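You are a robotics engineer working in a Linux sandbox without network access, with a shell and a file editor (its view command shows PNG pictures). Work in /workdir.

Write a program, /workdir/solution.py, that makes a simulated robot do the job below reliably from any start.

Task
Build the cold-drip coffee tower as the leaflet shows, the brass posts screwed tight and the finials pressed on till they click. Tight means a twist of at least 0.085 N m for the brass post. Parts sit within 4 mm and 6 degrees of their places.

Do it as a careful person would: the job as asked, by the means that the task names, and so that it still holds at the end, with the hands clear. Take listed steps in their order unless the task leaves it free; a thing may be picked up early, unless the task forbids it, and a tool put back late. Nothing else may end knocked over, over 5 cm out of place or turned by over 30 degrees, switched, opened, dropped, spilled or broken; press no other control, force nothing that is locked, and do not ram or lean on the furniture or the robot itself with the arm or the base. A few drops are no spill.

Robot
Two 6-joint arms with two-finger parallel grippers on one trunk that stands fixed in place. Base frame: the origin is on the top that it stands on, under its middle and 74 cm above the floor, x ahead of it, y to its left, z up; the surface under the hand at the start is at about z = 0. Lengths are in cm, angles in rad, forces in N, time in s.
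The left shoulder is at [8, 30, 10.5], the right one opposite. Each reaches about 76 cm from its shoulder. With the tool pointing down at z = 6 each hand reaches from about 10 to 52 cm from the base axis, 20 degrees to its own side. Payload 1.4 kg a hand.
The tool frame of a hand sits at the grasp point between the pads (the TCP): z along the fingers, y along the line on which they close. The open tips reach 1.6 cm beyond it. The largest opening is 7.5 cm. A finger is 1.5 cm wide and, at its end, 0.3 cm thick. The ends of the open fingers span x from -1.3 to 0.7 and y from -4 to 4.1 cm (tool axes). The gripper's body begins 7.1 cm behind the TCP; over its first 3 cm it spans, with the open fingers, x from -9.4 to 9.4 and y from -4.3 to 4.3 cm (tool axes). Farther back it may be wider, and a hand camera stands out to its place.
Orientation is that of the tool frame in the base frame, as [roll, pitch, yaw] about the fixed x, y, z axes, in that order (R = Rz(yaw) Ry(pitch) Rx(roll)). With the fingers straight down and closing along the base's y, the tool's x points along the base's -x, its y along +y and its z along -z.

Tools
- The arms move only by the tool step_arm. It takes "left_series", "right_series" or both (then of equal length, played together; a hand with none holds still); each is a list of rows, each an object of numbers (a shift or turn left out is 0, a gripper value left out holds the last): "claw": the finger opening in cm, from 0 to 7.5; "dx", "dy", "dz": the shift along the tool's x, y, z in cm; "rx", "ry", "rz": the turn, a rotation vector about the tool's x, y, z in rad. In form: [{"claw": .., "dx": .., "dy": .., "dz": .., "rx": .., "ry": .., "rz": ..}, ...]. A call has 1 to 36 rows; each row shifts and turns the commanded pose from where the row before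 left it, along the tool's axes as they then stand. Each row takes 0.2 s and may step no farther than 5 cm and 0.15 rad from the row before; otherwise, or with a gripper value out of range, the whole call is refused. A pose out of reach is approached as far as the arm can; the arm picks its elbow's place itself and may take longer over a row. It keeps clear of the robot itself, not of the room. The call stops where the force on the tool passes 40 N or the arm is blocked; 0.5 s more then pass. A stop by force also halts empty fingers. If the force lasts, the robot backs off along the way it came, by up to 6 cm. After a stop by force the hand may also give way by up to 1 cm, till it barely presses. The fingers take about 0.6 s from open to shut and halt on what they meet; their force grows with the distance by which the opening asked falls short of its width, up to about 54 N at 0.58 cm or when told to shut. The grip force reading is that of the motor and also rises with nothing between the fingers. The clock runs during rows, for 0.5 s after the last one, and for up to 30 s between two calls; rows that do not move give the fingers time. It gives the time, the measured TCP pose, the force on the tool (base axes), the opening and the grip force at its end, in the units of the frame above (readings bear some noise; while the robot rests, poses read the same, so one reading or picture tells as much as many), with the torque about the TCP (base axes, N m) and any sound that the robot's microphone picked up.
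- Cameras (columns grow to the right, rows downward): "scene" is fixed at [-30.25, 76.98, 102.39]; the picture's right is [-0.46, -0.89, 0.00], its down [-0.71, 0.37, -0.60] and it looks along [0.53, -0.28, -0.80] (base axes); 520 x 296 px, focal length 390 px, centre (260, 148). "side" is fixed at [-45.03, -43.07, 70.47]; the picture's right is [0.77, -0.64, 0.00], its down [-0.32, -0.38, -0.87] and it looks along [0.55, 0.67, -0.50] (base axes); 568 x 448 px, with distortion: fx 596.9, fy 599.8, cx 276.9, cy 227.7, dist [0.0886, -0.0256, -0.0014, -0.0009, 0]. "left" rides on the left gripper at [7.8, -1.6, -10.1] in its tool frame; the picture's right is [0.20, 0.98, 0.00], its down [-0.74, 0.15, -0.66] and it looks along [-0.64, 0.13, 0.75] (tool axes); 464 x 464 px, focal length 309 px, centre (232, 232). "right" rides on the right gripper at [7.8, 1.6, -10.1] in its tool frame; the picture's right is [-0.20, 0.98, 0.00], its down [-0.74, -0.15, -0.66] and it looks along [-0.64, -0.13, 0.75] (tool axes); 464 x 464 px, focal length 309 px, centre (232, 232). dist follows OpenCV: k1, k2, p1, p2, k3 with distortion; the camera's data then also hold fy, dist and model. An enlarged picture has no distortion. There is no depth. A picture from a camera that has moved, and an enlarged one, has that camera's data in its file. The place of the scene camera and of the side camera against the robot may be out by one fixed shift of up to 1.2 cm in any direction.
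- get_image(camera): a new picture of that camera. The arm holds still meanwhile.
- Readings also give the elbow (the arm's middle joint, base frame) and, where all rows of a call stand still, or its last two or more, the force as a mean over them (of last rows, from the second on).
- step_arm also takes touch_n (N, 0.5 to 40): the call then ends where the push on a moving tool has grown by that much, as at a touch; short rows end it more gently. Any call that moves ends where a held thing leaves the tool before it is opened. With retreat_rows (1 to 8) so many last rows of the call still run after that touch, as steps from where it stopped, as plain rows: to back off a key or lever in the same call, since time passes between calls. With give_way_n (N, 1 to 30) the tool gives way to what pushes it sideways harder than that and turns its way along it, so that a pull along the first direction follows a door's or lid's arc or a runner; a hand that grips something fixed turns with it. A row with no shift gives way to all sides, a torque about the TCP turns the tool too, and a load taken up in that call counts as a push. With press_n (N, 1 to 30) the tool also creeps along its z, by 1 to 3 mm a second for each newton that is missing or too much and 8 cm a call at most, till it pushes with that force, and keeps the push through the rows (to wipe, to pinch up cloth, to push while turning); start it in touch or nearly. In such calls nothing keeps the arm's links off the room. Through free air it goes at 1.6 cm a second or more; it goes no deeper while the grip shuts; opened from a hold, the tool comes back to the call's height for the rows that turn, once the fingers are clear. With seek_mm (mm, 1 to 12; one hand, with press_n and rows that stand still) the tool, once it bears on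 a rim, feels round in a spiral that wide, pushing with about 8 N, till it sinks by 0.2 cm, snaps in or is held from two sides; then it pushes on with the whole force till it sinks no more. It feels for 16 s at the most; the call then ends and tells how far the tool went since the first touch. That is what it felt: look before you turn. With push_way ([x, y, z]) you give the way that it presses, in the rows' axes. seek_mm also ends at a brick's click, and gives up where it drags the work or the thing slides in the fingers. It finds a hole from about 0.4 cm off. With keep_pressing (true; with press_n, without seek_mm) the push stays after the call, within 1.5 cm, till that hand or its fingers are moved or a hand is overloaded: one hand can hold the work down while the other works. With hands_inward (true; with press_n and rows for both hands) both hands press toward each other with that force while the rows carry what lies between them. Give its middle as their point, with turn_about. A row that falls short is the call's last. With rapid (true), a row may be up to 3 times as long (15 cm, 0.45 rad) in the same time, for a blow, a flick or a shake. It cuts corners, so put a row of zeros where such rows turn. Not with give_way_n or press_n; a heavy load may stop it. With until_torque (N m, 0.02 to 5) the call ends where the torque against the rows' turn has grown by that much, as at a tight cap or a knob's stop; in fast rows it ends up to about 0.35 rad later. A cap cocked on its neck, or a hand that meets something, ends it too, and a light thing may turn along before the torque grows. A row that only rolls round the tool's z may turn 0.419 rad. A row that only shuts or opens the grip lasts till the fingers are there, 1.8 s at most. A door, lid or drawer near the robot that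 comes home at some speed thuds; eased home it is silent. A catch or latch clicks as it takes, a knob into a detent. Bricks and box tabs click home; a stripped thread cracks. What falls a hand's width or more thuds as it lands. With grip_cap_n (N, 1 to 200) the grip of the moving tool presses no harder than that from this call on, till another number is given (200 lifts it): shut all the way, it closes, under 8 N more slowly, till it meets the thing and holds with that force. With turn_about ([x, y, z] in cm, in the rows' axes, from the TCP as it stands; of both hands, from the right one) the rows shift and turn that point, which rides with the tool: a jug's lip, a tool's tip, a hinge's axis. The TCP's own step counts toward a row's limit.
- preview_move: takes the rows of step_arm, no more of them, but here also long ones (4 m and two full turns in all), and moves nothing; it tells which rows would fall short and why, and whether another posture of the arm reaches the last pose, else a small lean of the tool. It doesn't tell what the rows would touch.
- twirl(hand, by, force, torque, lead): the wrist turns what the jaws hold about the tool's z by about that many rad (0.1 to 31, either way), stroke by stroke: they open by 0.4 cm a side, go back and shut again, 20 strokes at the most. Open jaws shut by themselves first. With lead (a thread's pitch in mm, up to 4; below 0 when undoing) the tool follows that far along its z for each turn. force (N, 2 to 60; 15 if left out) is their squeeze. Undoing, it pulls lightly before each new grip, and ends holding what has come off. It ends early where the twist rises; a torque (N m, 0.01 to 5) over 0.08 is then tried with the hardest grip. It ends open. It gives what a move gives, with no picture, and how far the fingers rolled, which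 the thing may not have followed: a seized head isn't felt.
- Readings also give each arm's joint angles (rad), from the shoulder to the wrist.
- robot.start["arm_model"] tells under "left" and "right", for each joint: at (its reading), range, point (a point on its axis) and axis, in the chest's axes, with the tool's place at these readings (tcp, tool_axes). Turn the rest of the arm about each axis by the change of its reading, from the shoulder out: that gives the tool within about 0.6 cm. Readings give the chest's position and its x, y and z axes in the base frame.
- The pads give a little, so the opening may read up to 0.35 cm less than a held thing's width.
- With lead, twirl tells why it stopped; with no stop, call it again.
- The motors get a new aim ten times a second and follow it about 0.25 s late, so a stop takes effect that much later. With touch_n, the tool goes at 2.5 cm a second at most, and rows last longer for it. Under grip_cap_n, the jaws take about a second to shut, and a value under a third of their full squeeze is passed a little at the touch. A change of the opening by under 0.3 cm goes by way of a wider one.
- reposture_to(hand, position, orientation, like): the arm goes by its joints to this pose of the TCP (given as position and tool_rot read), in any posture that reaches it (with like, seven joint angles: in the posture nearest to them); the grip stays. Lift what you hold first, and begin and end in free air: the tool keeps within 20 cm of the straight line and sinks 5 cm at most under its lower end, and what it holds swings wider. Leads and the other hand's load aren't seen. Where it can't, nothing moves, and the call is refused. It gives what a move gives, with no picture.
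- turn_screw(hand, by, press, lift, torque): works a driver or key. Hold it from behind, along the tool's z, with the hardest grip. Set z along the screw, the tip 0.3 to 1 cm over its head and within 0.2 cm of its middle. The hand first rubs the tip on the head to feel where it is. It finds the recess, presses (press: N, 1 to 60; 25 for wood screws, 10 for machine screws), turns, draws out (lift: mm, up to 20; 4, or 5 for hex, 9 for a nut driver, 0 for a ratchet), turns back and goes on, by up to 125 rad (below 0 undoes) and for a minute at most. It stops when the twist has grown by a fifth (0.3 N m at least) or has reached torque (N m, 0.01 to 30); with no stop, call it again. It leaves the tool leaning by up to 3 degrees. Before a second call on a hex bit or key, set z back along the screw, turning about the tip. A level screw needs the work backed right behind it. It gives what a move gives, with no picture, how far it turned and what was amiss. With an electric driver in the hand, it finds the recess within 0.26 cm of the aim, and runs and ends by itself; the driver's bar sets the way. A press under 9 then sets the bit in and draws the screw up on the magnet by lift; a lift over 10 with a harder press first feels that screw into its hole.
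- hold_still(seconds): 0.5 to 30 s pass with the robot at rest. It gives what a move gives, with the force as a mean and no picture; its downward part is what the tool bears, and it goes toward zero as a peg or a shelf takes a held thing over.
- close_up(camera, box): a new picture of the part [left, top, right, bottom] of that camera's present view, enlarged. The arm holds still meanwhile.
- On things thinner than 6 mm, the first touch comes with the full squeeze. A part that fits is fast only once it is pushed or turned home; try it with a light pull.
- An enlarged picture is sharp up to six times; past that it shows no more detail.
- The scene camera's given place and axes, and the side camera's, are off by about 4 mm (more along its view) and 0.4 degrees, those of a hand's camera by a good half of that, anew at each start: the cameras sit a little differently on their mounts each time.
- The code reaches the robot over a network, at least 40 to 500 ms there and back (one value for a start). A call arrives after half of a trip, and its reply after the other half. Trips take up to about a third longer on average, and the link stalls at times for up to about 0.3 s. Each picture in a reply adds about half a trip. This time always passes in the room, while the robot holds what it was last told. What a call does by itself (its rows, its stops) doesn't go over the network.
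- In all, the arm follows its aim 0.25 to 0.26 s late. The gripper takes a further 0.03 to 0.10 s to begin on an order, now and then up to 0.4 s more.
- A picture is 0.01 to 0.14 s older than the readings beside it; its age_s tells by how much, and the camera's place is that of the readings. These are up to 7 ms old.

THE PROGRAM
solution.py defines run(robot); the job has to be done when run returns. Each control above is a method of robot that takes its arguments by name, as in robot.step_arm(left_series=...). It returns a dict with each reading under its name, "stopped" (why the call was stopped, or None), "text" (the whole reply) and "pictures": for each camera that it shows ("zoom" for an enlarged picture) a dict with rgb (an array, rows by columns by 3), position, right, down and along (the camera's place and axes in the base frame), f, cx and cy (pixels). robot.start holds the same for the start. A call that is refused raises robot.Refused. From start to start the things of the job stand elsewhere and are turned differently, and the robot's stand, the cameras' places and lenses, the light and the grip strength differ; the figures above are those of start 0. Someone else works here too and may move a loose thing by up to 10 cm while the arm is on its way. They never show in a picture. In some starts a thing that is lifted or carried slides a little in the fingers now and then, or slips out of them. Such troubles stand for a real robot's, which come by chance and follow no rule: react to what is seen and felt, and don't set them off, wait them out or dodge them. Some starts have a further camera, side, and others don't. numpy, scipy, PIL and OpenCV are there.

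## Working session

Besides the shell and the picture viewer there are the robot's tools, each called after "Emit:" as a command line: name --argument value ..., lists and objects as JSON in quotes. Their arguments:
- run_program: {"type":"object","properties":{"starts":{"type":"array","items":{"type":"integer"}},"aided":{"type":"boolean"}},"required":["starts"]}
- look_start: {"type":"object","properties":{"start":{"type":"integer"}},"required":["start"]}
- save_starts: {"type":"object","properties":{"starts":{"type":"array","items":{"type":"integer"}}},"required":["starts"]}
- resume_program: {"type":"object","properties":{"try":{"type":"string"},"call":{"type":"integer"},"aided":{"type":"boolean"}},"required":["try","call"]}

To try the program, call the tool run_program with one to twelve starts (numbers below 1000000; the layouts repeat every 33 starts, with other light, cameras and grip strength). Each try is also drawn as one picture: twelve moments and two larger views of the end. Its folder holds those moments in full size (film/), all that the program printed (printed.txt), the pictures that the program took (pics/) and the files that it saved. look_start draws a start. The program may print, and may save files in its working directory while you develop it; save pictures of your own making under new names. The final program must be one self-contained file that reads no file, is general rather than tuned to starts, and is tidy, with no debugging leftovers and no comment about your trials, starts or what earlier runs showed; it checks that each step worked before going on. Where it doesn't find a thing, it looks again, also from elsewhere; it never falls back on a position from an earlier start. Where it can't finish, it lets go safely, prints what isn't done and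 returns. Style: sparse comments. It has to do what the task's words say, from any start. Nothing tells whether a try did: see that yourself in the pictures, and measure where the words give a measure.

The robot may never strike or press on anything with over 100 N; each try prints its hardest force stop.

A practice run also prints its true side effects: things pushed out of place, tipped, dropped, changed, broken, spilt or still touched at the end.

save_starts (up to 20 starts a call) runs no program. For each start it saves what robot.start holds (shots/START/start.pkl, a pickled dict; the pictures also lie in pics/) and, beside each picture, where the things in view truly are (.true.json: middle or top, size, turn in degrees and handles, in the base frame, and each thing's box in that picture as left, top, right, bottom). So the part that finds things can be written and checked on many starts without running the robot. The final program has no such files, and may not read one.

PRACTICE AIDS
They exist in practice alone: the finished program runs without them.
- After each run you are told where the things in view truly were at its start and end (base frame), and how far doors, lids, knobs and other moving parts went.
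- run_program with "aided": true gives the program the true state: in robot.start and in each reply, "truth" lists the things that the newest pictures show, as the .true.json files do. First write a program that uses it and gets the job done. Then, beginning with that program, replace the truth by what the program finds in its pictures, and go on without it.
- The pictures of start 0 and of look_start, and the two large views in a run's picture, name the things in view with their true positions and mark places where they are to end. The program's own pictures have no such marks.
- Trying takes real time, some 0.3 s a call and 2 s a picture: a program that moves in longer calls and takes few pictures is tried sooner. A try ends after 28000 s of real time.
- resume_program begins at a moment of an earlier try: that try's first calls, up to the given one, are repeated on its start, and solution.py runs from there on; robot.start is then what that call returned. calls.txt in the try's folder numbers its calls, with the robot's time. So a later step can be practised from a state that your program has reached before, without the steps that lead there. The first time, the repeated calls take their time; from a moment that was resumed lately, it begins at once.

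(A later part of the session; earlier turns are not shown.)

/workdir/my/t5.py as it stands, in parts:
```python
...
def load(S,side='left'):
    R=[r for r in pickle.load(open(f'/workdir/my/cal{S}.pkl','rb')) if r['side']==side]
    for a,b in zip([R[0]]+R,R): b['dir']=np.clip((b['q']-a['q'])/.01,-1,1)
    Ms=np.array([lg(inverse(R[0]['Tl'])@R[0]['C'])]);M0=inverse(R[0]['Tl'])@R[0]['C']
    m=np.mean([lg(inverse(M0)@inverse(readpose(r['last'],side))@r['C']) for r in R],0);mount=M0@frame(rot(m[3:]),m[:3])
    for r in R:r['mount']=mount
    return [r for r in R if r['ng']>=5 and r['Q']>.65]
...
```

```bash
cd /workdir; cat src/e_plan.py
```

```text
# ---------------------------------------------------------------- keeping clear

def surface(kind):
    rings = []
    for x, y, z0, z1, r0, r1, bore, _ in SHAPES[kind]:
        wall = [(r0 + (r1 - r0) * u, z0 + (z1 - z0) * u) for u in np.linspace(0, 1, int(z1 - z0 + 1.9))]
        top = [(r, z1) for r in np.arange(bore, r1 - 0.2, 1.3)]
        rings += [np.c_[[x, y] + circle(r, n), np.full(n, z)] for r, z in wall + top for n in [int(6 * r + 5)]]
    return np.vstack(rings)


def hull_of(kind):
    return Block([(*p, z) for s in SHAPES[kind] for z in s[2:4] for p in s[:2] + circle(s[4] * 1.02, 16)])


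SURFACE, HULL = {kind: surface(kind) for kind in SHAPES}, {kind: hull_of(kind) for kind in SHAPES}
PLATES = np.array([(x, y * s, 0.5) for x in range(2, 10) for y in range(20, 41) for s in (1, -1)], float)
PROBES = np.array([(0, 0, 8), (9, 0, -11), (-9, 0, -7), (0, 7, 0), (0, -7, 0)], float)
ROOMY, FAR = 1.8, 5.0


def robot_points(blocks):
    return np.vstack([apply(M, block.samples) for block, M in blocks])


class Space:
    """What one arm has to keep clear of: the things, the table, the rest of the robot and the fence."""

    def __init__(self, arm, things, robot, fence):
        self.arm, self.side, self.fence = arm, arm.side, fence
        self.points, self.radii = np.vstack([things, robot]), np.r_[np.zeros(len(things)), np.full(len(robot), 2.5)]
        self.squares = (self.points ** 2).sum(1)
        self.stand, self.offsets = arm.errors(links(arm.side, arm.q))
        self.to_arm = inverse(self.stand)

    def frames(self, q):
        return [self.stand @ M for M in links(self.side, q + self.offsets)]

    def aim(self, M, spare=0.04):
        q = joints_for(self.side, self.to_arm @ M)
        return None if q is None or not usable(q - self.offsets, spare) else q - self.offsets

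    def clearance(self, q, width, load=None, ground=0.0):
        """The least distance of the arm and its load, a (kind, pose in the tool's frame), from anything."""
        frames = self.frames(q)
        pieces = arm_blocks(self.side, frames, width)
        hand = pieces[:-4] + ([(HULL[load[0]], frames[6] @ load[1])] if load else [])
        pieces = hand + pieces[-3:]
        corners = [apply(M, block.corners) for block, M in pieces]
        beyond = (np.vstack(corners)[:, :2] @ self.fence[:, :2].T + self.fence[:, 2]).max()
        least = min(FAR, 6.5 - beyond, np.vstack(corners[:-3] + corners[-1:])[:, 2].min() - ground)
        own = np.vstack([self.arm.foot - np.outer(range(-2, 10, 2), UP), apply(frames[1], np.outer(range(4, 28, 3), UP))])
        centres = np.array([M[:3, :3] @ block.centre + M[:3, 3] for block, M in pieces])
        squares = self.squares - 2 * centres @ self.points.T + (centres ** 2).sum(1)[:, None]
        for k, (block, M) in enumerate(pieces):
            near = np.flatnonzero(squares[k] < (block.radius + least + 2.5) ** 2)
            if len(near):
                least = min(least, (block.distance((self.points[near] - M[:3, 3]) @ M[:3, :3]) - self.radii[near]).min())
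            if k < len(hand):
                least = min(least, block.distance((own - M[:3, 3]) @ M[:3, :3]).min() - 5)
        return least

    def column(self, M, pivot, heights, plumb):
        """Tool poses and joint angles straight up from M. Above plumb the tool may lean about pivot to stay in reach."""
        way, lean = [], 0.0
        for height in heights:
            while (q := self.aim(pose := raised(about(pivot, -lean * M[:3, 1]) @ M, height))) is None:
                lean += 3 * DEG
                if height <= plumb or lean > 40 * DEG:
                    return None
            way.append((pose, q))
        return way

    def route(self, goal, width, load=None, ground=0.0):
        """A clear path from where the arm stands, as a list of joint angles, or None."""
        def probes(q):
            return apply(links(self.side, q)[6], PROBES)

        def gap(a, b):
            return norm(a - b, axis=-1).max(-1)

        def spare(q):
            needed = min(ROOMY, *[room - 0.3 + 0.15 * gap(probes(q), p) for room, p in ends])
            return self.clearance(q, width, load, ground) - needed if usable(q, -0.03) else -1

        def free(a, b):
            length = sum(itertools.starmap(gap, itertools.pairwise(probes(q) for q in np.linspace(a, b, 5)))) + 1e-6
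            if length > 8 and spare((a + b) / 2) < 0:
                return False
            u = 0.5 / length
            while u < 1:
                room = spare(a + u * (b - a))
                if room < 0:
                    return False
                u += (room + 0.9) / length
            return True

        def shortened(path):
            for i, j in sorted(itertools.combinations(range(len(path)), 2), key=lambda pair: pair[0] - pair[1]):
                if j > i + 1 and free(path[i], path[j]):
                    return shortened(path[:i + 1] + path[j:])
            return path

        start = self.arm.q
        ends = [(self.clearance(q, width, load, ground), probes(q)) for q in (start, goal)]
        if free(start, goal):
            return [start, goal]
        rng, trees = np.random.default_rng(0), [[[start]], [[goal]]]
        for turn in range(700):
            tree, other = trees[turn % 2], trees[1 - turn % 2]
            stem = tree[rng.integers(len(tree))] if turn % 3 else [start + rng.random() * (goal - start)]
            q = self.near(stem[-1], rng, 3 + 14 * rng.random())
            if q is None or spare(q) < 0.2:
                continue
            stem = min(tree, key=lambda path: travel(path[-1], q))
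            if free(stem[-1], q):
                tree.append(stem + [q])
                link = min(other, key=lambda path: travel(path[-1], q))
                if free(q, link[-1]):
                    path = tree[-1] + link[::-1]
                    return shortened(path[::-1] if turn % 2 else path)
        return None

    def near(self, q, rng, distance):
        """A random pose near that of q, mostly higher up and nearer to the foot."""
        M = self.frames(q)[6]
        inward = unit((self.arm.foot - M[:3, 3]) * [1, 1, 0])
        shift = distance * (0.55 * rng.normal(size=3) + 0.6 * UP + 0.3 * inward)
        M = at(shift) @ about(M[:3, 3], UP * rng.normal() * distance * 0.025) @ M
        way = self.column(about(M[:3, 3], M[:3, 1] * rng.normal() * distance * 0.015) @ M, M[:3, 3], [0], -1)
        return way and way[0][1]


def usable(q, spare):
    """Within the joints' ranges, and with the wrist well away from the first joint's axis."""
    pitch = q[1] + q[2]
    wrist = 2 + UPPER_ARM * np.sin(q[1]) + FOREARM @ (np.cos(pitch), 0, np.sin(pitch)) + WRIST * np.cos(pitch + q[3])
    return slack(q) > spare and wrist > 7 and abs(q[4]) < 1.35 and q[2] > -1.15


def travel(a, b):
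    return norm((a - b) * [1.3, 1.3, 1, 0.7, 0.6, 0.5])


def paced(side, path, step, turn):
    """Joint angles, one for each row, at most step cm and turn rad apart and slower where a leg begins and ends.

    Each leg of the path is given by its end or by all of its points."""
    rows, last = [], path[0]
    for leg in path[1:]:
        leg = np.vstack([last, leg]) if np.ndim(leg) == 2 else np.linspace(last, leg, 9)
        poses = [links(side, q)[6] for q in leg]
        steps = [max(norm(B[:3, 3] - A[:3, 3]) / step, norm(rotvec(A[:3, :3].T @ B[:3, :3])) / turn, 1e-6)
                 for A, B in itertools.pairwise(poses)]
        total = sum(steps)
        shares = np.r_[0.5, np.ones(int(total)), 0.5, 0.2] if total > 0.6 else np.ones(1)
        marks = np.cumsum(shares) / shares.sum() * total
        rows += list(np.array([np.interp(marks, np.r_[0, np.cumsum(steps)], angles) for angles in leg.T]).T)
        last = leg[-1]
    return rows
```

```bash
cd /workdir; cat src/f_bench.py
```

```text
# ---------------------------------------------------------------- the bench

class Trouble(Exception):
    """Something did not go as planned."""


class Blocked(Trouble):
    """A move was stopped."""


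class Part(Node):
    """A part that is missing, loose, held or built."""

    def __init__(self, est, kind):
        super().__init__(est, kind, np.eye(4), np.ones(6))
        self.state, self.ever_seen, self.matched, self.doubts, self.sharpest, self.fits = 'missing', False, False, 0, np.inf, {}

    def middle(self):
        return apply(self.pose(), UP * HEIGHT[self.kind] / 2)


LOOSE_KINDS = ['base', 'deck', 'deck', 'collar', 'lid', *GLASSES, 'spreader', 'filter', 'finial', 'finial', 'finial']
ALIKE = {kind: family for family in (GLASSES, ('spreader', 'filter')) for kind in family}
BOLTED = ('base', 'deck')
REACHED = (SPOTS[:, 0] > -5) & (np.min([norm(SPOTS[:, :2] - foot_of(side)[:2], axis=1) for side in SIDES], 0) < 68)


def trial(picture, M, members, others, blocks, yaw=0):
    """Fits (kind, place) members of a frame near M to one picture, apart from the estimate. Returns outlines and pose."""
    est, picture = Filter(), copy.copy(picture)
    picture.camera = Node(est, 'camera', picture.camera.pose(), np.zeros(6))
    holder = Node(est, 'holder', M, spread(1.5, 0.03, 0.3, yaw))
    nodes = [Node(est, kind, at(place), spread(0.05, 0, 0, 0), holder) for kind, place in members]

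    def outlines():
        hiding = others + [(node, node.pose()) for node in nodes]
        return [line for line in (Outline(picture, node, hiding, blocks) for node in nodes) if len(line.uv) >= 8]

    return fit_outlines(est, outlines, (est.x.copy(), est.P.copy()), (4, 3))[0], holder.pose()


def bolt_yaw(picture, part, others, blocks):
    """The turn of the base or a deck at which its three studs or holes fit best, or None if that is not plain."""
    M, C = part.pose(), picture.camera.pose()
    eye, yaws, scores = C[:3, 3], np.arange(0, 360, 1.5) * DEG, []
    _, _, z0, z1, r, _, _, _ = SHAPES[part.kind][-1]
    if z1 > z0:
        across = unit(np.cross(UP, eye - M[:3, 3]))
        offsets = np.array([s * r * across + z * UP for s in (1, -1) for z in np.linspace(z0 + 0.15, z1 - 0.15, 4)])
        way = np.tile(UP, (8, 1))
    else:
        offsets, way = np.c_[circle(r, 8), np.full(8, z1)], np.c_[circle(1, 8)[:, ::-1] * [-1, 1], np.zeros(8)]
    X = (M[:3, 3] + 5.5 * np.c_[np.cos(yaws), np.sin(yaws), 0 * yaws][:, None] + offsets).reshape(-1, 3)
    uv = picture.project(X, C)[0]
    along = picture.project(X + 0.01 * np.tile(way, (len(yaws), 1)), C)[0] - uv
    seen = picture.inside(uv) & unhidden(X, eye, blocks, 0.2)
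    for other, N in others:
        if other is not part:
            seen &= ~hidden_by(other.kind, apply(inverse(N), X), apply(inverse(N), eye))
    x, y = np.clip(uv, 0, picture.size - 1).astype(int).T
    strength = np.where(seen, picture.edge_maps(1)[direction_bin(along[:, ::-1] * [-1, 1]), y, x], 0)
    scores = strength.reshape(3, -1, 8).mean(2).sum(0)
    best = np.argmax(scores)
    rival = scores[np.abs(wrap(yaws[:len(scores)] - yaws[best], 120 * DEG)) > 12 * DEG].max()
    return yaws[best] if scores[best] > max(0.9, 1.5 * rival) else None


class Bench:
    """What is known of the robot and the things, and the ways to move and to look."""

    def __init__(self, robot):
        self.robot, self.est = robot, Filter()
        self.arms = {side: Arm(self.est, side, robot.start) for side in SIDES}
        self.parts = [Part(self.est, kind) for kind in LOOSE_KINDS + [kind for kind, _ in RACK]]
        self.rack, self.base = Part(self.est, 'rack'), self.parts[0]
        self.in_rack = dict(zip(self.parts[len(LOOSE_KINDS):], RACK))
        self.cameras, self.views, self.table, self.rests, self.heard = {}, {}, {}, [], ''
        for name, data in robot.start['pictures'].items():
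            self.add_camera(name, data)
        self.unseen = np.ones(len(SPOTS))
        self.rng = np.random.default_rng(0)
        self.known_free = [(x, 30 * s) for x in (-14, 6) for s in (1, -1)]
        self.known_free += [p for arm in self.arms.values() for p in arm.foot[:2] + circle(6, 8)]
        self.known_free += [p for arm in self.arms.values() for p in arm.position()[:2] + circle(4, 8)]

    def add_camera(self, name, data):
        if name in SIDES:
            local, sigma = inverse(self.arms[name].reading) @ camera_pose(data), [0.15, 0.15, 0.3, 0.005, 0.004, 0.004]
        else:
            local, sigma = camera_pose(data), spread(0.9, 0.9, 0.4, 0.4)
        self.cameras[name] = Node(self.est, 'camera', local, sigma, self.arms.get(name))
        self.views[name] = Picture(self.cameras[name], data)

    def known(self):
        return [part for part in self.parts if part.state != 'missing']

    def missing(self):
        return [part for part in self.parts if part.state == 'missing']

    def blocks(self):
        return [piece for arm in self.arms.values() for piece in arm.blocks()] + [(block, np.eye(4)) for block in MAST]

    def other(self, arm):
        return self.arms['left' if arm.side == 'right' else 'right']

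    # -------- moving

    def space(self, arm, without=(), alone=False):
        """What the arm has to keep clear of; alone leaves out the other arm, which can make way."""
        things = [part for part in self.parts + [self.rack] if part.ever_seen and part.state != 'held']
        points = [apply(part.pose(), SURFACE[part.kind]) for part in things if part not in without]
        other = self.other(arm).blocks()
        robot = robot_points((other[-4:-3] if alone else other) + [(block, np.eye(4)) for block in MAST])
        discs = [part.position()[:2] + circle(max(RADIUS[part.kind], 4), 8) for part in things]
        fence = ConvexHull(np.vstack(discs + [self.known_free])).equations
        return Space(arm, np.vstack(points + self.rests + [PLATES]), robot, fence)

    def ground(self):
        """The height to stay above because of things whose places are not known."""
        return max([0] + [HEIGHT[part.kind] + STANDS_AT.get(part.kind, 0) for part in self.missing()])

    def call(self, name, **arguments):
        reply = getattr(self.robot, name)(**arguments)
        self.heard += reply['text']
        for arm in self.arms.values():
            arm.read(reply)
        return reply

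    def play(self, arm, path, step=4.3, turn=0.135, claw=None, free=True, rest=0, **options):
        """Moves through the joint angles of path. Returns why it was stopped, if that was asked for by options."""
        rows = arm.rows(paced(arm.side, [arm.q] + list(path), step, turn)) + [{'dx': 0.0}] * rest
        if claw is not None:
            rows[0]['claw'] = float(claw)
        for chunk in np.array_split(np.array(rows), (len(rows) + 35) // 36):
            reply = self.call('step_arm', **{arm.side + '_series': list(chunk)}, **options)
            if reply['stopped'] or 'out of reach' in reply['text']:
                arm.lose_command()
                self.check_load(arm)
                if options and reply['stopped']:
                    return reply['stopped']
                raise Blocked(f'the {arm.side} arm was stopped: {reply["stopped"] or "out of reach"}')
        self.check_load(arm)
        if free and norm((arm.reading - arm.expected)[:3, 3]) < (1.0 if arm.free_moves > 1 else 2.5):
            arm.learn_command()
        return None

    def check_load(self, arm):
        part = arm.load
        if part and arm.width < 0.5 * part.width:
            where = part.position()
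            arm.load, part.state = None, 'missing'
            part.reset(None, at((*where[:2], 0)), spread(5, 0.03, 0.3, 0))
            raise Trouble(f'the {part.kind} slipped out of the fingers')

    def claw(self, arm, opening):
        self.call('step_arm', **{arm.side + '_series': [{'claw': float(opening)}]})

    def follow(self, arm, poses, step=1.5, turn=0.1, **options):
        """Moves the tool through true poses, on straight lines."""
        path, A = [], arm.pose()
        for B in poses:
            count = int(max(norm((B - A)[:3, 3]) / step, norm(rotvec(A[:3, :3].T @ B[:3, :3])) / turn) * 2) + 1
            path += [arm.aim(between(A, B, u)) for u in np.linspace(0, 1, count + 1)[1:]]
            A = B
        if any(q is None or slack(q) < -0.01 for q in path):
            raise Trouble(f'a pose is out of the {arm.side} arm\'s reach')
        return self.play(arm, [np.array(path)], step, turn, **options)

    def go(self, arm, goal, opening=None):
        """Moves to the joint angles goal by a clear way."""
        load = arm.load and (arm.load.kind, arm.load.relative())
        path = self.space(arm).route(goal, max(arm.width, opening or 0), load, self.ground())
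        if path is None:
            raise Trouble(f'no clear way for the {arm.side} arm')
        self.play(arm, path[1:], claw=opening)

    def make_way(self, arm, places):
        """Parks the arm away from these places, unless it is well away from them."""
        def room(q):
            points = np.array([M[:3, 3] for M in space.frames(q)[2:]] + list(apply(space.frames(q)[6], PROBES)))
            return norm(points[:, None, :2] - np.array(places)[:, :2], axis=2).min()

        space = self.space(arm)
        if room(arm.q) > 24:
            return
        poses = [hand_pose(arm.foot * [1, 1, 0] + rz(a) @ (r, 0, 22), a, 15 * DEG) for a in np.arange(-100, 101, 10) * DEG for r in (20, 24)]
        goals = [q for q in map(space.aim, poses) if q is not None and space.clearance(q, arm.width) > ROOMY]
        best = max(goals + [arm.q], key=lambda q: min(room(q), 30) - 2 * travel(q, arm.q))
        if room(best) > room(arm.q) + 2:
            self.go(arm, best)

    # -------- looking

    def snap(self, name, box=None):
        if box is None:
            return self.robot.get_image(camera=name)['pictures'][name]
        return self.robot.close_up(camera=name, box=[int(round(edge)) for edge in box])['pictures']['zoom']

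    def look(self, arm):
        data = self.snap(arm.side)
        if arm.side not in self.cameras:
            self.add_camera(arm.side, data)
        return self.study(arm.side, data)

    def overview(self, name, weights):
        """Looks over the table in enlarged pictures of a fixed camera."""
        view = self.views[name]
        uv, depth = view.project(SPOTS + 2 * UP)
        wanted = view.inside(uv, 0) & (weights > 0.05 * weights.max()) & (depth > 10)
        if not wanted.any():
            return
        size = view.size / np.clip(np.median(depth[wanted]) / view.focal[0] / 0.14, 1.5, 4)
        low, high = np.maximum(uv[wanted].min(0) - 12, 0), np.minimum(uv[wanted].max(0) + 12, view.size)
        low = np.minimum(low, view.size - size)
        edges = [np.linspace(a, max(a, b - n), int(max(b - a - n, 0) / (n - 3) + 1.8)) for a, b, n in zip(low, high, size)]
        boxes = [np.r_[corner, corner + size] for corner in map(np.array, itertools.product(*edges))]
        tiles = [self.snap(name, box) for box in boxes if ((uv[wanted] > box[:2]) & (uv[wanted] < box[2:])).all(1).any()]
        if tiles:
            self.study(name, stitched(tiles))

    def study(self, name, data):
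        """Corrects the estimate by a picture and finds in it what is missing or has moved. Returns the outlines by part."""
        picture, est, blocks, known = Picture(self.cameras[name], data), self.est, self.blocks(), self.known()
        eye = picture.camera.position()
        coarseness = {part: norm(part.middle() - eye) / picture.focal[0] for part in known}
        before, sure = (est.x.copy(), est.P.copy()), self.sure_of(picture.camera)
        lines = track(est, [(picture, part) for part in known if coarseness[part] < 0.3], known, blocks)
        plain = [line for line in lines if len(line.uv) > 0.7 * line.whole]
        if not sure and sum(line.quality > 0.6 for line in lines) < max(2, 0.5 * len(plain)):
            est.x, est.P = before
            if len(known) > 2:
                return {}
        for part in self.parts:
            part.matched = any(line.part is part and line.quality >= 0.42 for line in lines)
        for line in plain:
            if line.part.state == 'loose' and coarseness[line.part] < 0.2:
                line.part.doubts = 0 if line.part.matched else line.part.doubts + 1
        if any(part.matched for part in self.in_rack):
            for part in self.in_rack:
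                part.doubts = 0
        wanted = [part for part in self.parts if part.state == 'missing' or any(line.part is part for line in plain) and part.doubts]
        if wanted:
            self.discover(name, picture, wanted, blocks)
        for part in self.known():
            if part.state == 'loose' and part.doubts > 1:
                self.lose(part)
            elif part.state == 'loose' and part.matched and (part.kind in ALIKE or part.kind in BOLTED):
                self.identify(picture, part, blocks)
        return {line.part: line for line in lines}

    def sure_of(self, camera):
        J = camera.jacobian()[3:]
        return np.trace(J @ self.est.P @ J.T) < (1.5 * DEG) ** 2

    def lose(self, part):
        for member in self.in_rack if part in self.in_rack else [part]:
            member.state, member.doubts, member.sharpest = 'missing', 0, np.inf
        self.unseen[:] = 1

    def discover(self, name, picture, wanted, blocks):
        def others():
            return [(part, part.pose()) for part in self.known() if part not in wanted]

        eye, (uv, depth) = picture.camera.position(), picture.project(SPOTS)
        shown = picture.inside(uv, 12) & (depth > 5) & REACHED
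        shown[shown] = unhidden(SPOTS[shown], eye, blocks, 1.0)
        tints = tint(picture.smooth[tuple(uv[shown].astype(int).T[::-1])])
        tints = tints[(np.abs(tints[:, :2] - (0.08, -0.25)) < 0.15).all(1)]
        if len(tints) > 15:
            self.table[name] = np.median(tints, 0)
        if name not in self.table:
            return
        scan, found = Scan(picture, blocks, self.table[name], REACHED), []
        racked = [part for part in self.in_rack if part in wanted]
        members = [self.in_rack[part] for part in racked]
        for M in scan.rack_poses(members) if racked else []:
            lines, M = trial(picture, M, members, others(), blocks, 5)
            if sum(line.quality > 0.6 for line in lines) >= max(0.55 * len(members), 1):
                self.rack.reset(None, M, spread(3, 0.03, 0.2, 5))
                self.rack.ever_seen = True
                for part in racked:
                    part.reset(self.rack, at(self.in_rack[part][1]), spread(0.08, 0.04, 0.6, 0))
                    part.state = 'loose'
                found += racked
                wanted = [part for part in wanted if part not in racked]
        sightings = []
        for kind in {kind for part in wanted if part not in self.in_rack for kind in ALIKE.get(part.kind, [part.kind])}:
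            for peak in scan.peaks(kind, 7 if kind == 'finial' else 4):
                score = scan.scores(kind)[tuple(np.round((peak[:2, 3] - CORNER) / STEP).astype(int))]
                lines, M = trial(picture, peak, [(kind, (0, 0, 0))], others(), blocks)
                if lines and lines[0].quality > 0.58 and lines[0].quality + score > 1.13 and len(lines[0].uv) > 0.55 * lines[0].whole:
                    sightings.append((lines[0].quality + score + (kind in BOLTED), kind, M))
        for _, kind, M in sorted(sightings, key=lambda sighting: -sighting[0]):
            fitting = [part for part in wanted if part not in self.in_rack and kind in ALIKE.get(part.kind, [part.kind])]
            taken = any(norm((N - M)[:2, 3]) < RADIUS[kind] + RADIUS[part.kind] - 0.5 for part, N in others() if part.state == 'loose')
            lines = trial(picture, M, [(kind, (0, 0, 0))], others(), blocks)[0] if fitting and not taken else []
            if lines and len(lines[0].uv) > 0.55 * lines[0].whole:
                part = min(fitting, key=lambda part: norm((part.pose() - M)[:2, 3]) if part.ever_seen else 12 + (part.kind != kind))
                if part.state == 'missing' or norm((part.pose() - M)[:2, 3]) < 15:
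                    part.reset(None, at(M[:3, 3], yaw_of(part.pose())), spread(3, 0.03, 0.3, 0))
                    part.state, part.sharpest, part.fits = 'loose', np.inf, {kind: 1e-3}
                    self.relabel(part)
                    found.append(part)
                    wanted = [other for other in wanted if other is not part]
        for part in found:
            part.ever_seen, part.matched, part.doubts = True, True, 0
        if found:
            track(self.est, [(picture, part) for part in found], self.known(), blocks, search=False)
        for part, M in others():
            shown[shown] = ~hidden_by(part.kind, apply(inverse(M), SPOTS[shown]), apply(inverse(M), eye), -1.0)
        self.unseen[shown] *= np.interp(norm(SPOTS[shown] - eye, axis=1) / picture.focal[0], (0.15, 0.3), (0.12, 1))

    def identify(self, picture, part, blocks):
        """Tells parts that look alike apart, and finds the turn of studs and holes, in the sharpest picture so far."""
        coarseness = max(norm(part.middle() - picture.camera.position()) / picture.focal[0], 0.06)
        if coarseness > 0.8 * part.sharpest:
            return
        others = [(other, other.pose()) for other in self.known() if other is not part]
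        if part.kind in BOLTED:
            yaw = bolt_yaw(picture, part, others, blocks) if coarseness < 0.2 else None
            if yaw is not None:
                turn = wrap(yaw - yaw_of(part.pose()), 120 * DEG)
                if part.sharpest == np.inf or abs(turn) > 3 * DEG:
                    part.reset(None, part.pose() @ at((0, 0, 0), turn), spread(1, 0.03, 0.3, 2.5))
                    track(self.est, [(picture, part)], self.known(), blocks, search=False)
                part.sharpest = coarseness
            return
        fits = {kind: trial(picture, part.pose(), [(kind, (0, 0, 0))], others, blocks)[0] for kind in ALIKE[part.kind]}
        if all(lines and len(lines[0].uv) > 0.7 * lines[0].whole for lines in fits.values()):
            part.sharpest, part.fits = coarseness, {kind: lines[0].quality / coarseness for kind, lines in fits.items()}
            self.relabel(part)

    def relabel(self, part):
        family = [other for other in self.parts if other.kind in ALIKE.get(part.kind, ()) and other.state in ('loose', 'missing')]
        kinds = [other.kind for other in family]
        gains = [[other.fits.get(kind, 0) for kind in kinds] for other in family]
        for other, k in zip(family, linear_sum_assignment(gains, maximize=True)[1] if family else []):
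            if other.kind != kinds[k]:
                other.kind = kinds[k]
                other.loosen(spread(0.5, 0, 0, 0))

    def likely(self):
        """How likely a missing part is at each spot of the table."""
        hints = [part for part in self.missing() if part.ever_seen]
        around = [part.position()[:2] for part in hints or self.known()] or [(35, 0)]
        distance = norm(SPOTS[:, None, :2] - np.array(around), axis=2).min(1)
        return REACHED * self.unseen * (np.exp(-(distance / (14 if hints else 22)) ** 2) + 0.01)

    def peek(self, arms, points, weights, farthest=60):
        """Takes a hand's camera to where it sees most of the weighted points, and looks."""
        def gain(arm, space, q, blocks):
            frames = space.frames(q)
            C = frames[6] @ self.cameras[arm.side].relative()
            uv, depth = self.views[arm.side].project(points, C)
            distance = norm(points - C[:3, 3], axis=1)
            shown = self.views[arm.side].inside(uv, 30) & (depth > 8) & (distance < farthest)
            if blocks is None:
                shown &= uv[:, 1] < 0.62 * self.views[arm.side].size[1]
            else:
                shown[shown] = unhidden(points[shown], C[:3, 3], arm_blocks(arm.side, frames, arm.width) + blocks, 0.6)
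            return weights[shown] @ (1.4 - distance[shown] / farthest) / (1 + 0.1 * travel(q, arm.q))

        choices, ground = [], self.ground()
        for arm in arms:
            space, goals = self.space(arm), []
            for a, r, z, turn, lean in self.rng.uniform((-2, 17, 12, -1.4, -0.1), (2, 36, 30, 1.4, 0.6), (500, 5)):
                goals.append(space.aim(hand_pose(arm.foot * [1, 1, 0] + rz(a) @ (r, 0, z), a + turn, lean), 0.08))
            goals = sorted((q for q in goals if q is not None), key=lambda q: -gain(arm, space, q, None))
            clear = itertools.islice((q for q in goals if space.clearance(q, arm.width, None, ground) > ROOMY + 0.5), 8)
            blocks = self.other(arm).blocks() + [(block, np.eye(4)) for block in MAST]
            choices += [(gain(arm, space, q, blocks), arm, q) for q in clear]
        for _, arm, q in sorted(choices, key=lambda choice: -choice[0])[:4]:
            try:
                self.go(arm, q)
            except Trouble:
                continue
            return self.look(arm)
        return {}

    def search(self, done):
        """Looks from one place after another till done()."""
        fixed = [name for name in self.cameras if name not in SIDES]
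        for attempt in range(22):
            if done():
                return
            if attempt % 7 == 4:
                self.overview(fixed[(attempt // 7 + 1) % len(fixed)], self.likely())
            else:
                self.peek([arm for arm in self.arms.values() if not arm.load], SPOTS, self.likely())
        if not done():
            raise Trouble('not found: ' + ', '.join(part.kind for part in self.missing()))

    def survey(self):
        """Finds all the parts and learns the errors of both arms."""
        for arm in self.arms.values():
            self.play(arm, [arm.q - (0, 0.22, 0, 0, 0, 0)], claw=OPEN)
        for name in self.cameras:
            if name not in SIDES and len(self.known()) < 10:
                self.overview(name, REACHED * (SPOTS[:, 0] < 66))
        for arm in self.arms.values():
            self.look(arm)
        for _ in range(2):
            for arm in self.arms.values():
                known, spots = [part.middle() for part in self.known()], self.likely() * bool(self.missing())
                self.peek([arm], np.vstack([SPOTS] + known), np.r_[spots, np.full(len(known), 0.3 if self.sure_of(arm) else 5)], 70)
        self.search(lambda: not self.missing())
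```

```bash
cd /workdir; ls my dev data pics | head -120; cat dev/off.py; cat my/t15.py; python -c "
import json
L=json.load(open('my/layouts.json'))
print(type(L), list(L)[:40])
print(json.dumps(L['0'])[:3000])
"
```

```text
data:
014_start15
015_start1
015_start13
015_start17
015_start19
015_start21
015_start23
015_start27
015_start3
015_start30
015_start4
015_start6
015_start7

dev:
ba.py
ba1.py
ba2.py
base.py
exp1.py
exp2.py
exp3.py
exp4.py
geo.json
geo.py
lib1.py
mock0.py
off.py
tour1.py
tour2.py
tour3.py
tour4.py
tour5.py
tour6.py

my:
a.png
b.png
cal1.pkl
cal13.pkl
cal17.pkl
cal19.pkl
cal21.pkl
cal23.pkl
cal27.pkl
cal3.pkl
cal30.pkl
cal4.pkl
cal6.pkl
cal7.pkl
det1.pkl
det19.pkl
fr.py
fr2.py
kin.py
lay.py
layouts.json
leaf.png
m.py
mont.py
mont0.png
mont1.png
mont2.png
mont3.png
res.pkl
s1.png
s2.png
s6.png
s7.png
t1.py
t10.py
t11.py
t12.py
t13.py
t14.py
t15.py
t2.py
t3.py
t4.py
t5.py
t6.py
t7.py
t8.py
t8b.py
t9.py

pics:
import sys,json,pickle,glob,time,os
for f in sorted(glob.glob('/workdir/src/[a-z]_*.py')): exec(compile(open(f).read(),f,'exec'))
np.set_printoptions(precision=3,suppress=True,linewidth=190)
NAMES={'tall glass beaker':'beaker','beaker collar':'collar','narrow coffee glass':'narrow','stemmed steel filter':'filter','steel drip spreader':'spreader','wide water glass':'wide','wooden water lid':'lid','brass drip valve':'valve','round deck':'deck','black post':'black','brass post':'brass','brass finial':'finial'}
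def canon(side,q):
    s=SIDES[side];return np.array([-s*q[0],q[1],q[3]-np.pi/2,q[4],s*(q[5]-np.pi/2),-s*q[6]])
def campose(p): return frame(np.array([p['right'],p['down'],p['along']]).T,p['position'])
def loadrun(run):
    L=pickle.load(open(f'/workdir/data/{run}/log.pkl','rb'));out=[]
    fs=[f for f in sorted(glob.glob(f'/workdir/data/{run}/pics/*.png')) if not f.split('/')[-1].startswith('000')]
    es=[e for e in L if e['r']['pics']];assert len(fs)==len(es)
    truth={}
    for e,f in zip(es,fs):
        d=dict(list(e['r']['pics'].values())[0]);d['rgb']=cv2.imread(f)[:,:,::-1].copy();d['cam']=e['kw']['camera'];d['tag']=e['tag'];d['file']=f;d['last']=e['last']
        d['q']={s:canon(s,e['last'][s+'_joint angles']) for s in SIDES};d['w']={s:e['last'][s+'_width'] for s in SIDES};out.append(d)
        for t in e['r'].get('truth') or []:
            k=NAMES.get(t['name'],t['name'])
            if not any(k==a[0] and np.hypot(a[1]-t['centre'][0],a[2]-t['centre'][1])<1 for a in truth): truth[(k,*t['centre'][:2])]=t
    return out,truth
def draw(pic,lines,sc=2,blocks=()):
    im=cv2.resize(pic.rgb[:,:,::-1],None,fx=sc,fy=sc,interpolation=cv2.INTER_CUBIC)
    im=np.ascontiguousarray(np.clip(255*(np.clip(im,0,255)/255.)**0.75,0,255).astype(np.uint8))
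    for l in lines:
        if l.picture is not pic: continue
        for x,y in l.uv: cv2.circle(im,(int((x*sc-.5)*16),int((y*sc-.5)*16)),10,(0,255,0) if l.quality>.3 else (0,0,255),-1,cv2.LINE_AA,4)
        cv2.putText(im,'%s %.2f'%(l.part.kind[:4],l.quality),tuple(int(v) for v in l.uv.max(0)*sc),0,0.4,(255,255,0),1)
    for b,M in blocks:
        uv,z=pic.project(apply(M,b.corners))
        if z.min()>1: cv2.polylines(im,[cv2.convexHull((uv*sc).astype(np.int32))],True,(255,0,255),1)
    return im
def blocks_of(d): return [p for s in SIDES for p in arm_blocks(s,links(s,d['q'][s]),d['w'][s])]+[(b,np.eye(4)) for b in MAST]
exec(open('/workdir/dev/off.py').read())
for S in map(int,sys.argv[1:]):
    pics,truth=loadrun(f'015_start{S}');t0=time.time()
    class R: start=pickle.load(open(f'/workdir/shots/{S}/start.pkl','rb'))
    b=Bench(R);o=[]
    seq=[stitched([d for d in pics if d['tag']=='tile'])]+[d for d in pics if d['tag']=='hand']+[d for d in pics if d['tag']=='cal'][:4]
    for d in seq:
        for a in b.arms.values(): a.read(d['last'])
        L=b.study(d['cam'],d);o.append('%d%s'%(len(b.missing()),'' if L or d['tag']=='tile' else '!'))
    err=[];bad=[]
    for p in b.known():
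        c=[(np.hypot(*(p.position()[:2]-k[1:])),k,t) for k,t in truth.items()];dist,k,t=min(c,key=lambda a:a[0])
        if dist<1.5 and k[0]==p.kind:
            err.append(dist)
            if p.kind=='deck': bad.append('yaw %.1f'%(wrap(yaw_of(p.pose())-np.radians(t['yaw']+90),120*DEG)/DEG))
        elif p.kind!='base' and (dist<1.5 or any(kk[0]==p.kind for kk in truth) and sum(kk[0]==p.kind for kk in truth)>=sum(x.kind==p.kind for x in b.parts)): bad.append((p.kind,p.position()[:2].round(1),k[0],round(dist,1)))
    print(S,' '.join(o),[p.kind for p in b.missing()],'err %.2f %.2f'%(np.median(err),max(err)),bad,'base',b.base.position()[:2].round(1),round(yaw_of(b.base.pose())/DEG),round(b.base.sharpest,2),'%.0fs'%(time.time()-t0))
<class 'dict'> ['0', '1', '2', '3', '4', '5', '6', '7', '8', '9', '11', '12', '13', '14', '15', '16', '17', '18', '19', '20', '21', '22', '23', '24', '25', '26', '27', '28', '29', '30', '31', '32', '43']
[{"name": "tall glass beaker", "centre": [45.0, 17.7, 3.7], "size": [5.6, 5.6, 7.4], "yaw": -52.0, "tilt": 0, "foot_top_z": [0.0, 7.4], "box": [0, 97, 105, 223]}, {"name": "beaker collar", "centre": [9.2, 7.0, 0.9], "size": [5.6, 5.6, 1.7], "yaw": -1.0, "tilt": 0, "foot_top_z": [0.0, 1.7]}, {"name": "narrow coffee glass", "centre": [24.2, -3.6, 3.3], "size": [4.8, 4.8, 6.6], "yaw": 74.0, "tilt": 0, "foot_top_z": [0.0, 6.6]}, {"name": "stemmed steel filter", "centre": [36.9, -0.5, 1.9], "size": [4.0, 4.0, 3.7], "yaw": -89.0, "tilt": 0, "foot_top_z": [0.0, 3.7]}, {"name": "steel drip spreader", "centre": [26.6, 19.1, 0.9], "size": [4.8, 4.8, 1.7], "yaw": -132.0, "tilt": 0, "foot_top_z": [0.0, 1.7]}, {"name": "wide water glass", "centre": [34.6, 8.7, 3.6], "size": [5.8, 5.8, 7.2], "yaw": -28.0, "tilt": 0, "foot_top_z": [0.0, 7.2]}, {"name": "wooden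 water lid", "centre": [20.7, 29.1, 0.9], "size": [5.8, 5.8, 1.7], "yaw": 51.0, "tilt": 0, "foot_top_z": [0.0, 1.7]}, {"name": "brass drip valve", "centre": [13.1, 60.9, 5.8], "size": [1.8, 1.8, 9.4], "yaw": -75.0, "tilt": 0, "foot_top_z": [1.1, 10.5]}, {"name": "round deck", "centre": [36.1, 60.1, 1.9], "size": [14.0, 14.0, 1.0], "yaw": -111.0, "tilt": 0, "foot_top_z": [1.4, 2.4]}, {"name": "round deck", "centre": [42.1, 76.0, 1.9], "size": [14.0, 14.0, 1.0], "yaw": -111.0, "tilt": 0, "foot_top_z": [1.4, 2.4]}, {"name": "black post", "centre": [14.9, 43.3, 6.3], "size": [1.7, 1.7, 11.0], "yaw": -75.0, "tilt": 0, "foot_top_z": [0.8, 11.8]}, {"name": "black post", "centre": [13.5, 48.6, 6.3], "size": [1.7, 1.7, 11.0], "yaw": -75.0, "tilt": 0, "foot_top_z": [0.8, 11.8]}, {"name": "black post", "centre": [12.1, 53.9, 6.3], "size": [1.7, 1.7, 11.0], "yaw": -75.0, "tilt": 0, "foot_top_z": [0.8, 11.8]}, {"name": "brass post", "centre": [20.3, 44.8, 6.7], "size": [1.7, 1.7, 11.8], "yaw": -75.0, "tilt": 0, "foot_top_z": [0.8, 12.6]}, {"name": "brass finial", "centre": [35.5, 25.3, 1.1], "size": [1.8, 1.8, 2.2], "yaw": -102.0, "tilt": 0, "foot_top_z": [0.0, 2.2], "box": [163, 0, 197, 39]}, {"name": "brass post", "centre": [18.9, 50.1, 6.7], "size": [1.7, 1.7, 11.8], "yaw": -75.0, "tilt": 0, "foot_top_z": [0.8, 12.6]}]
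```

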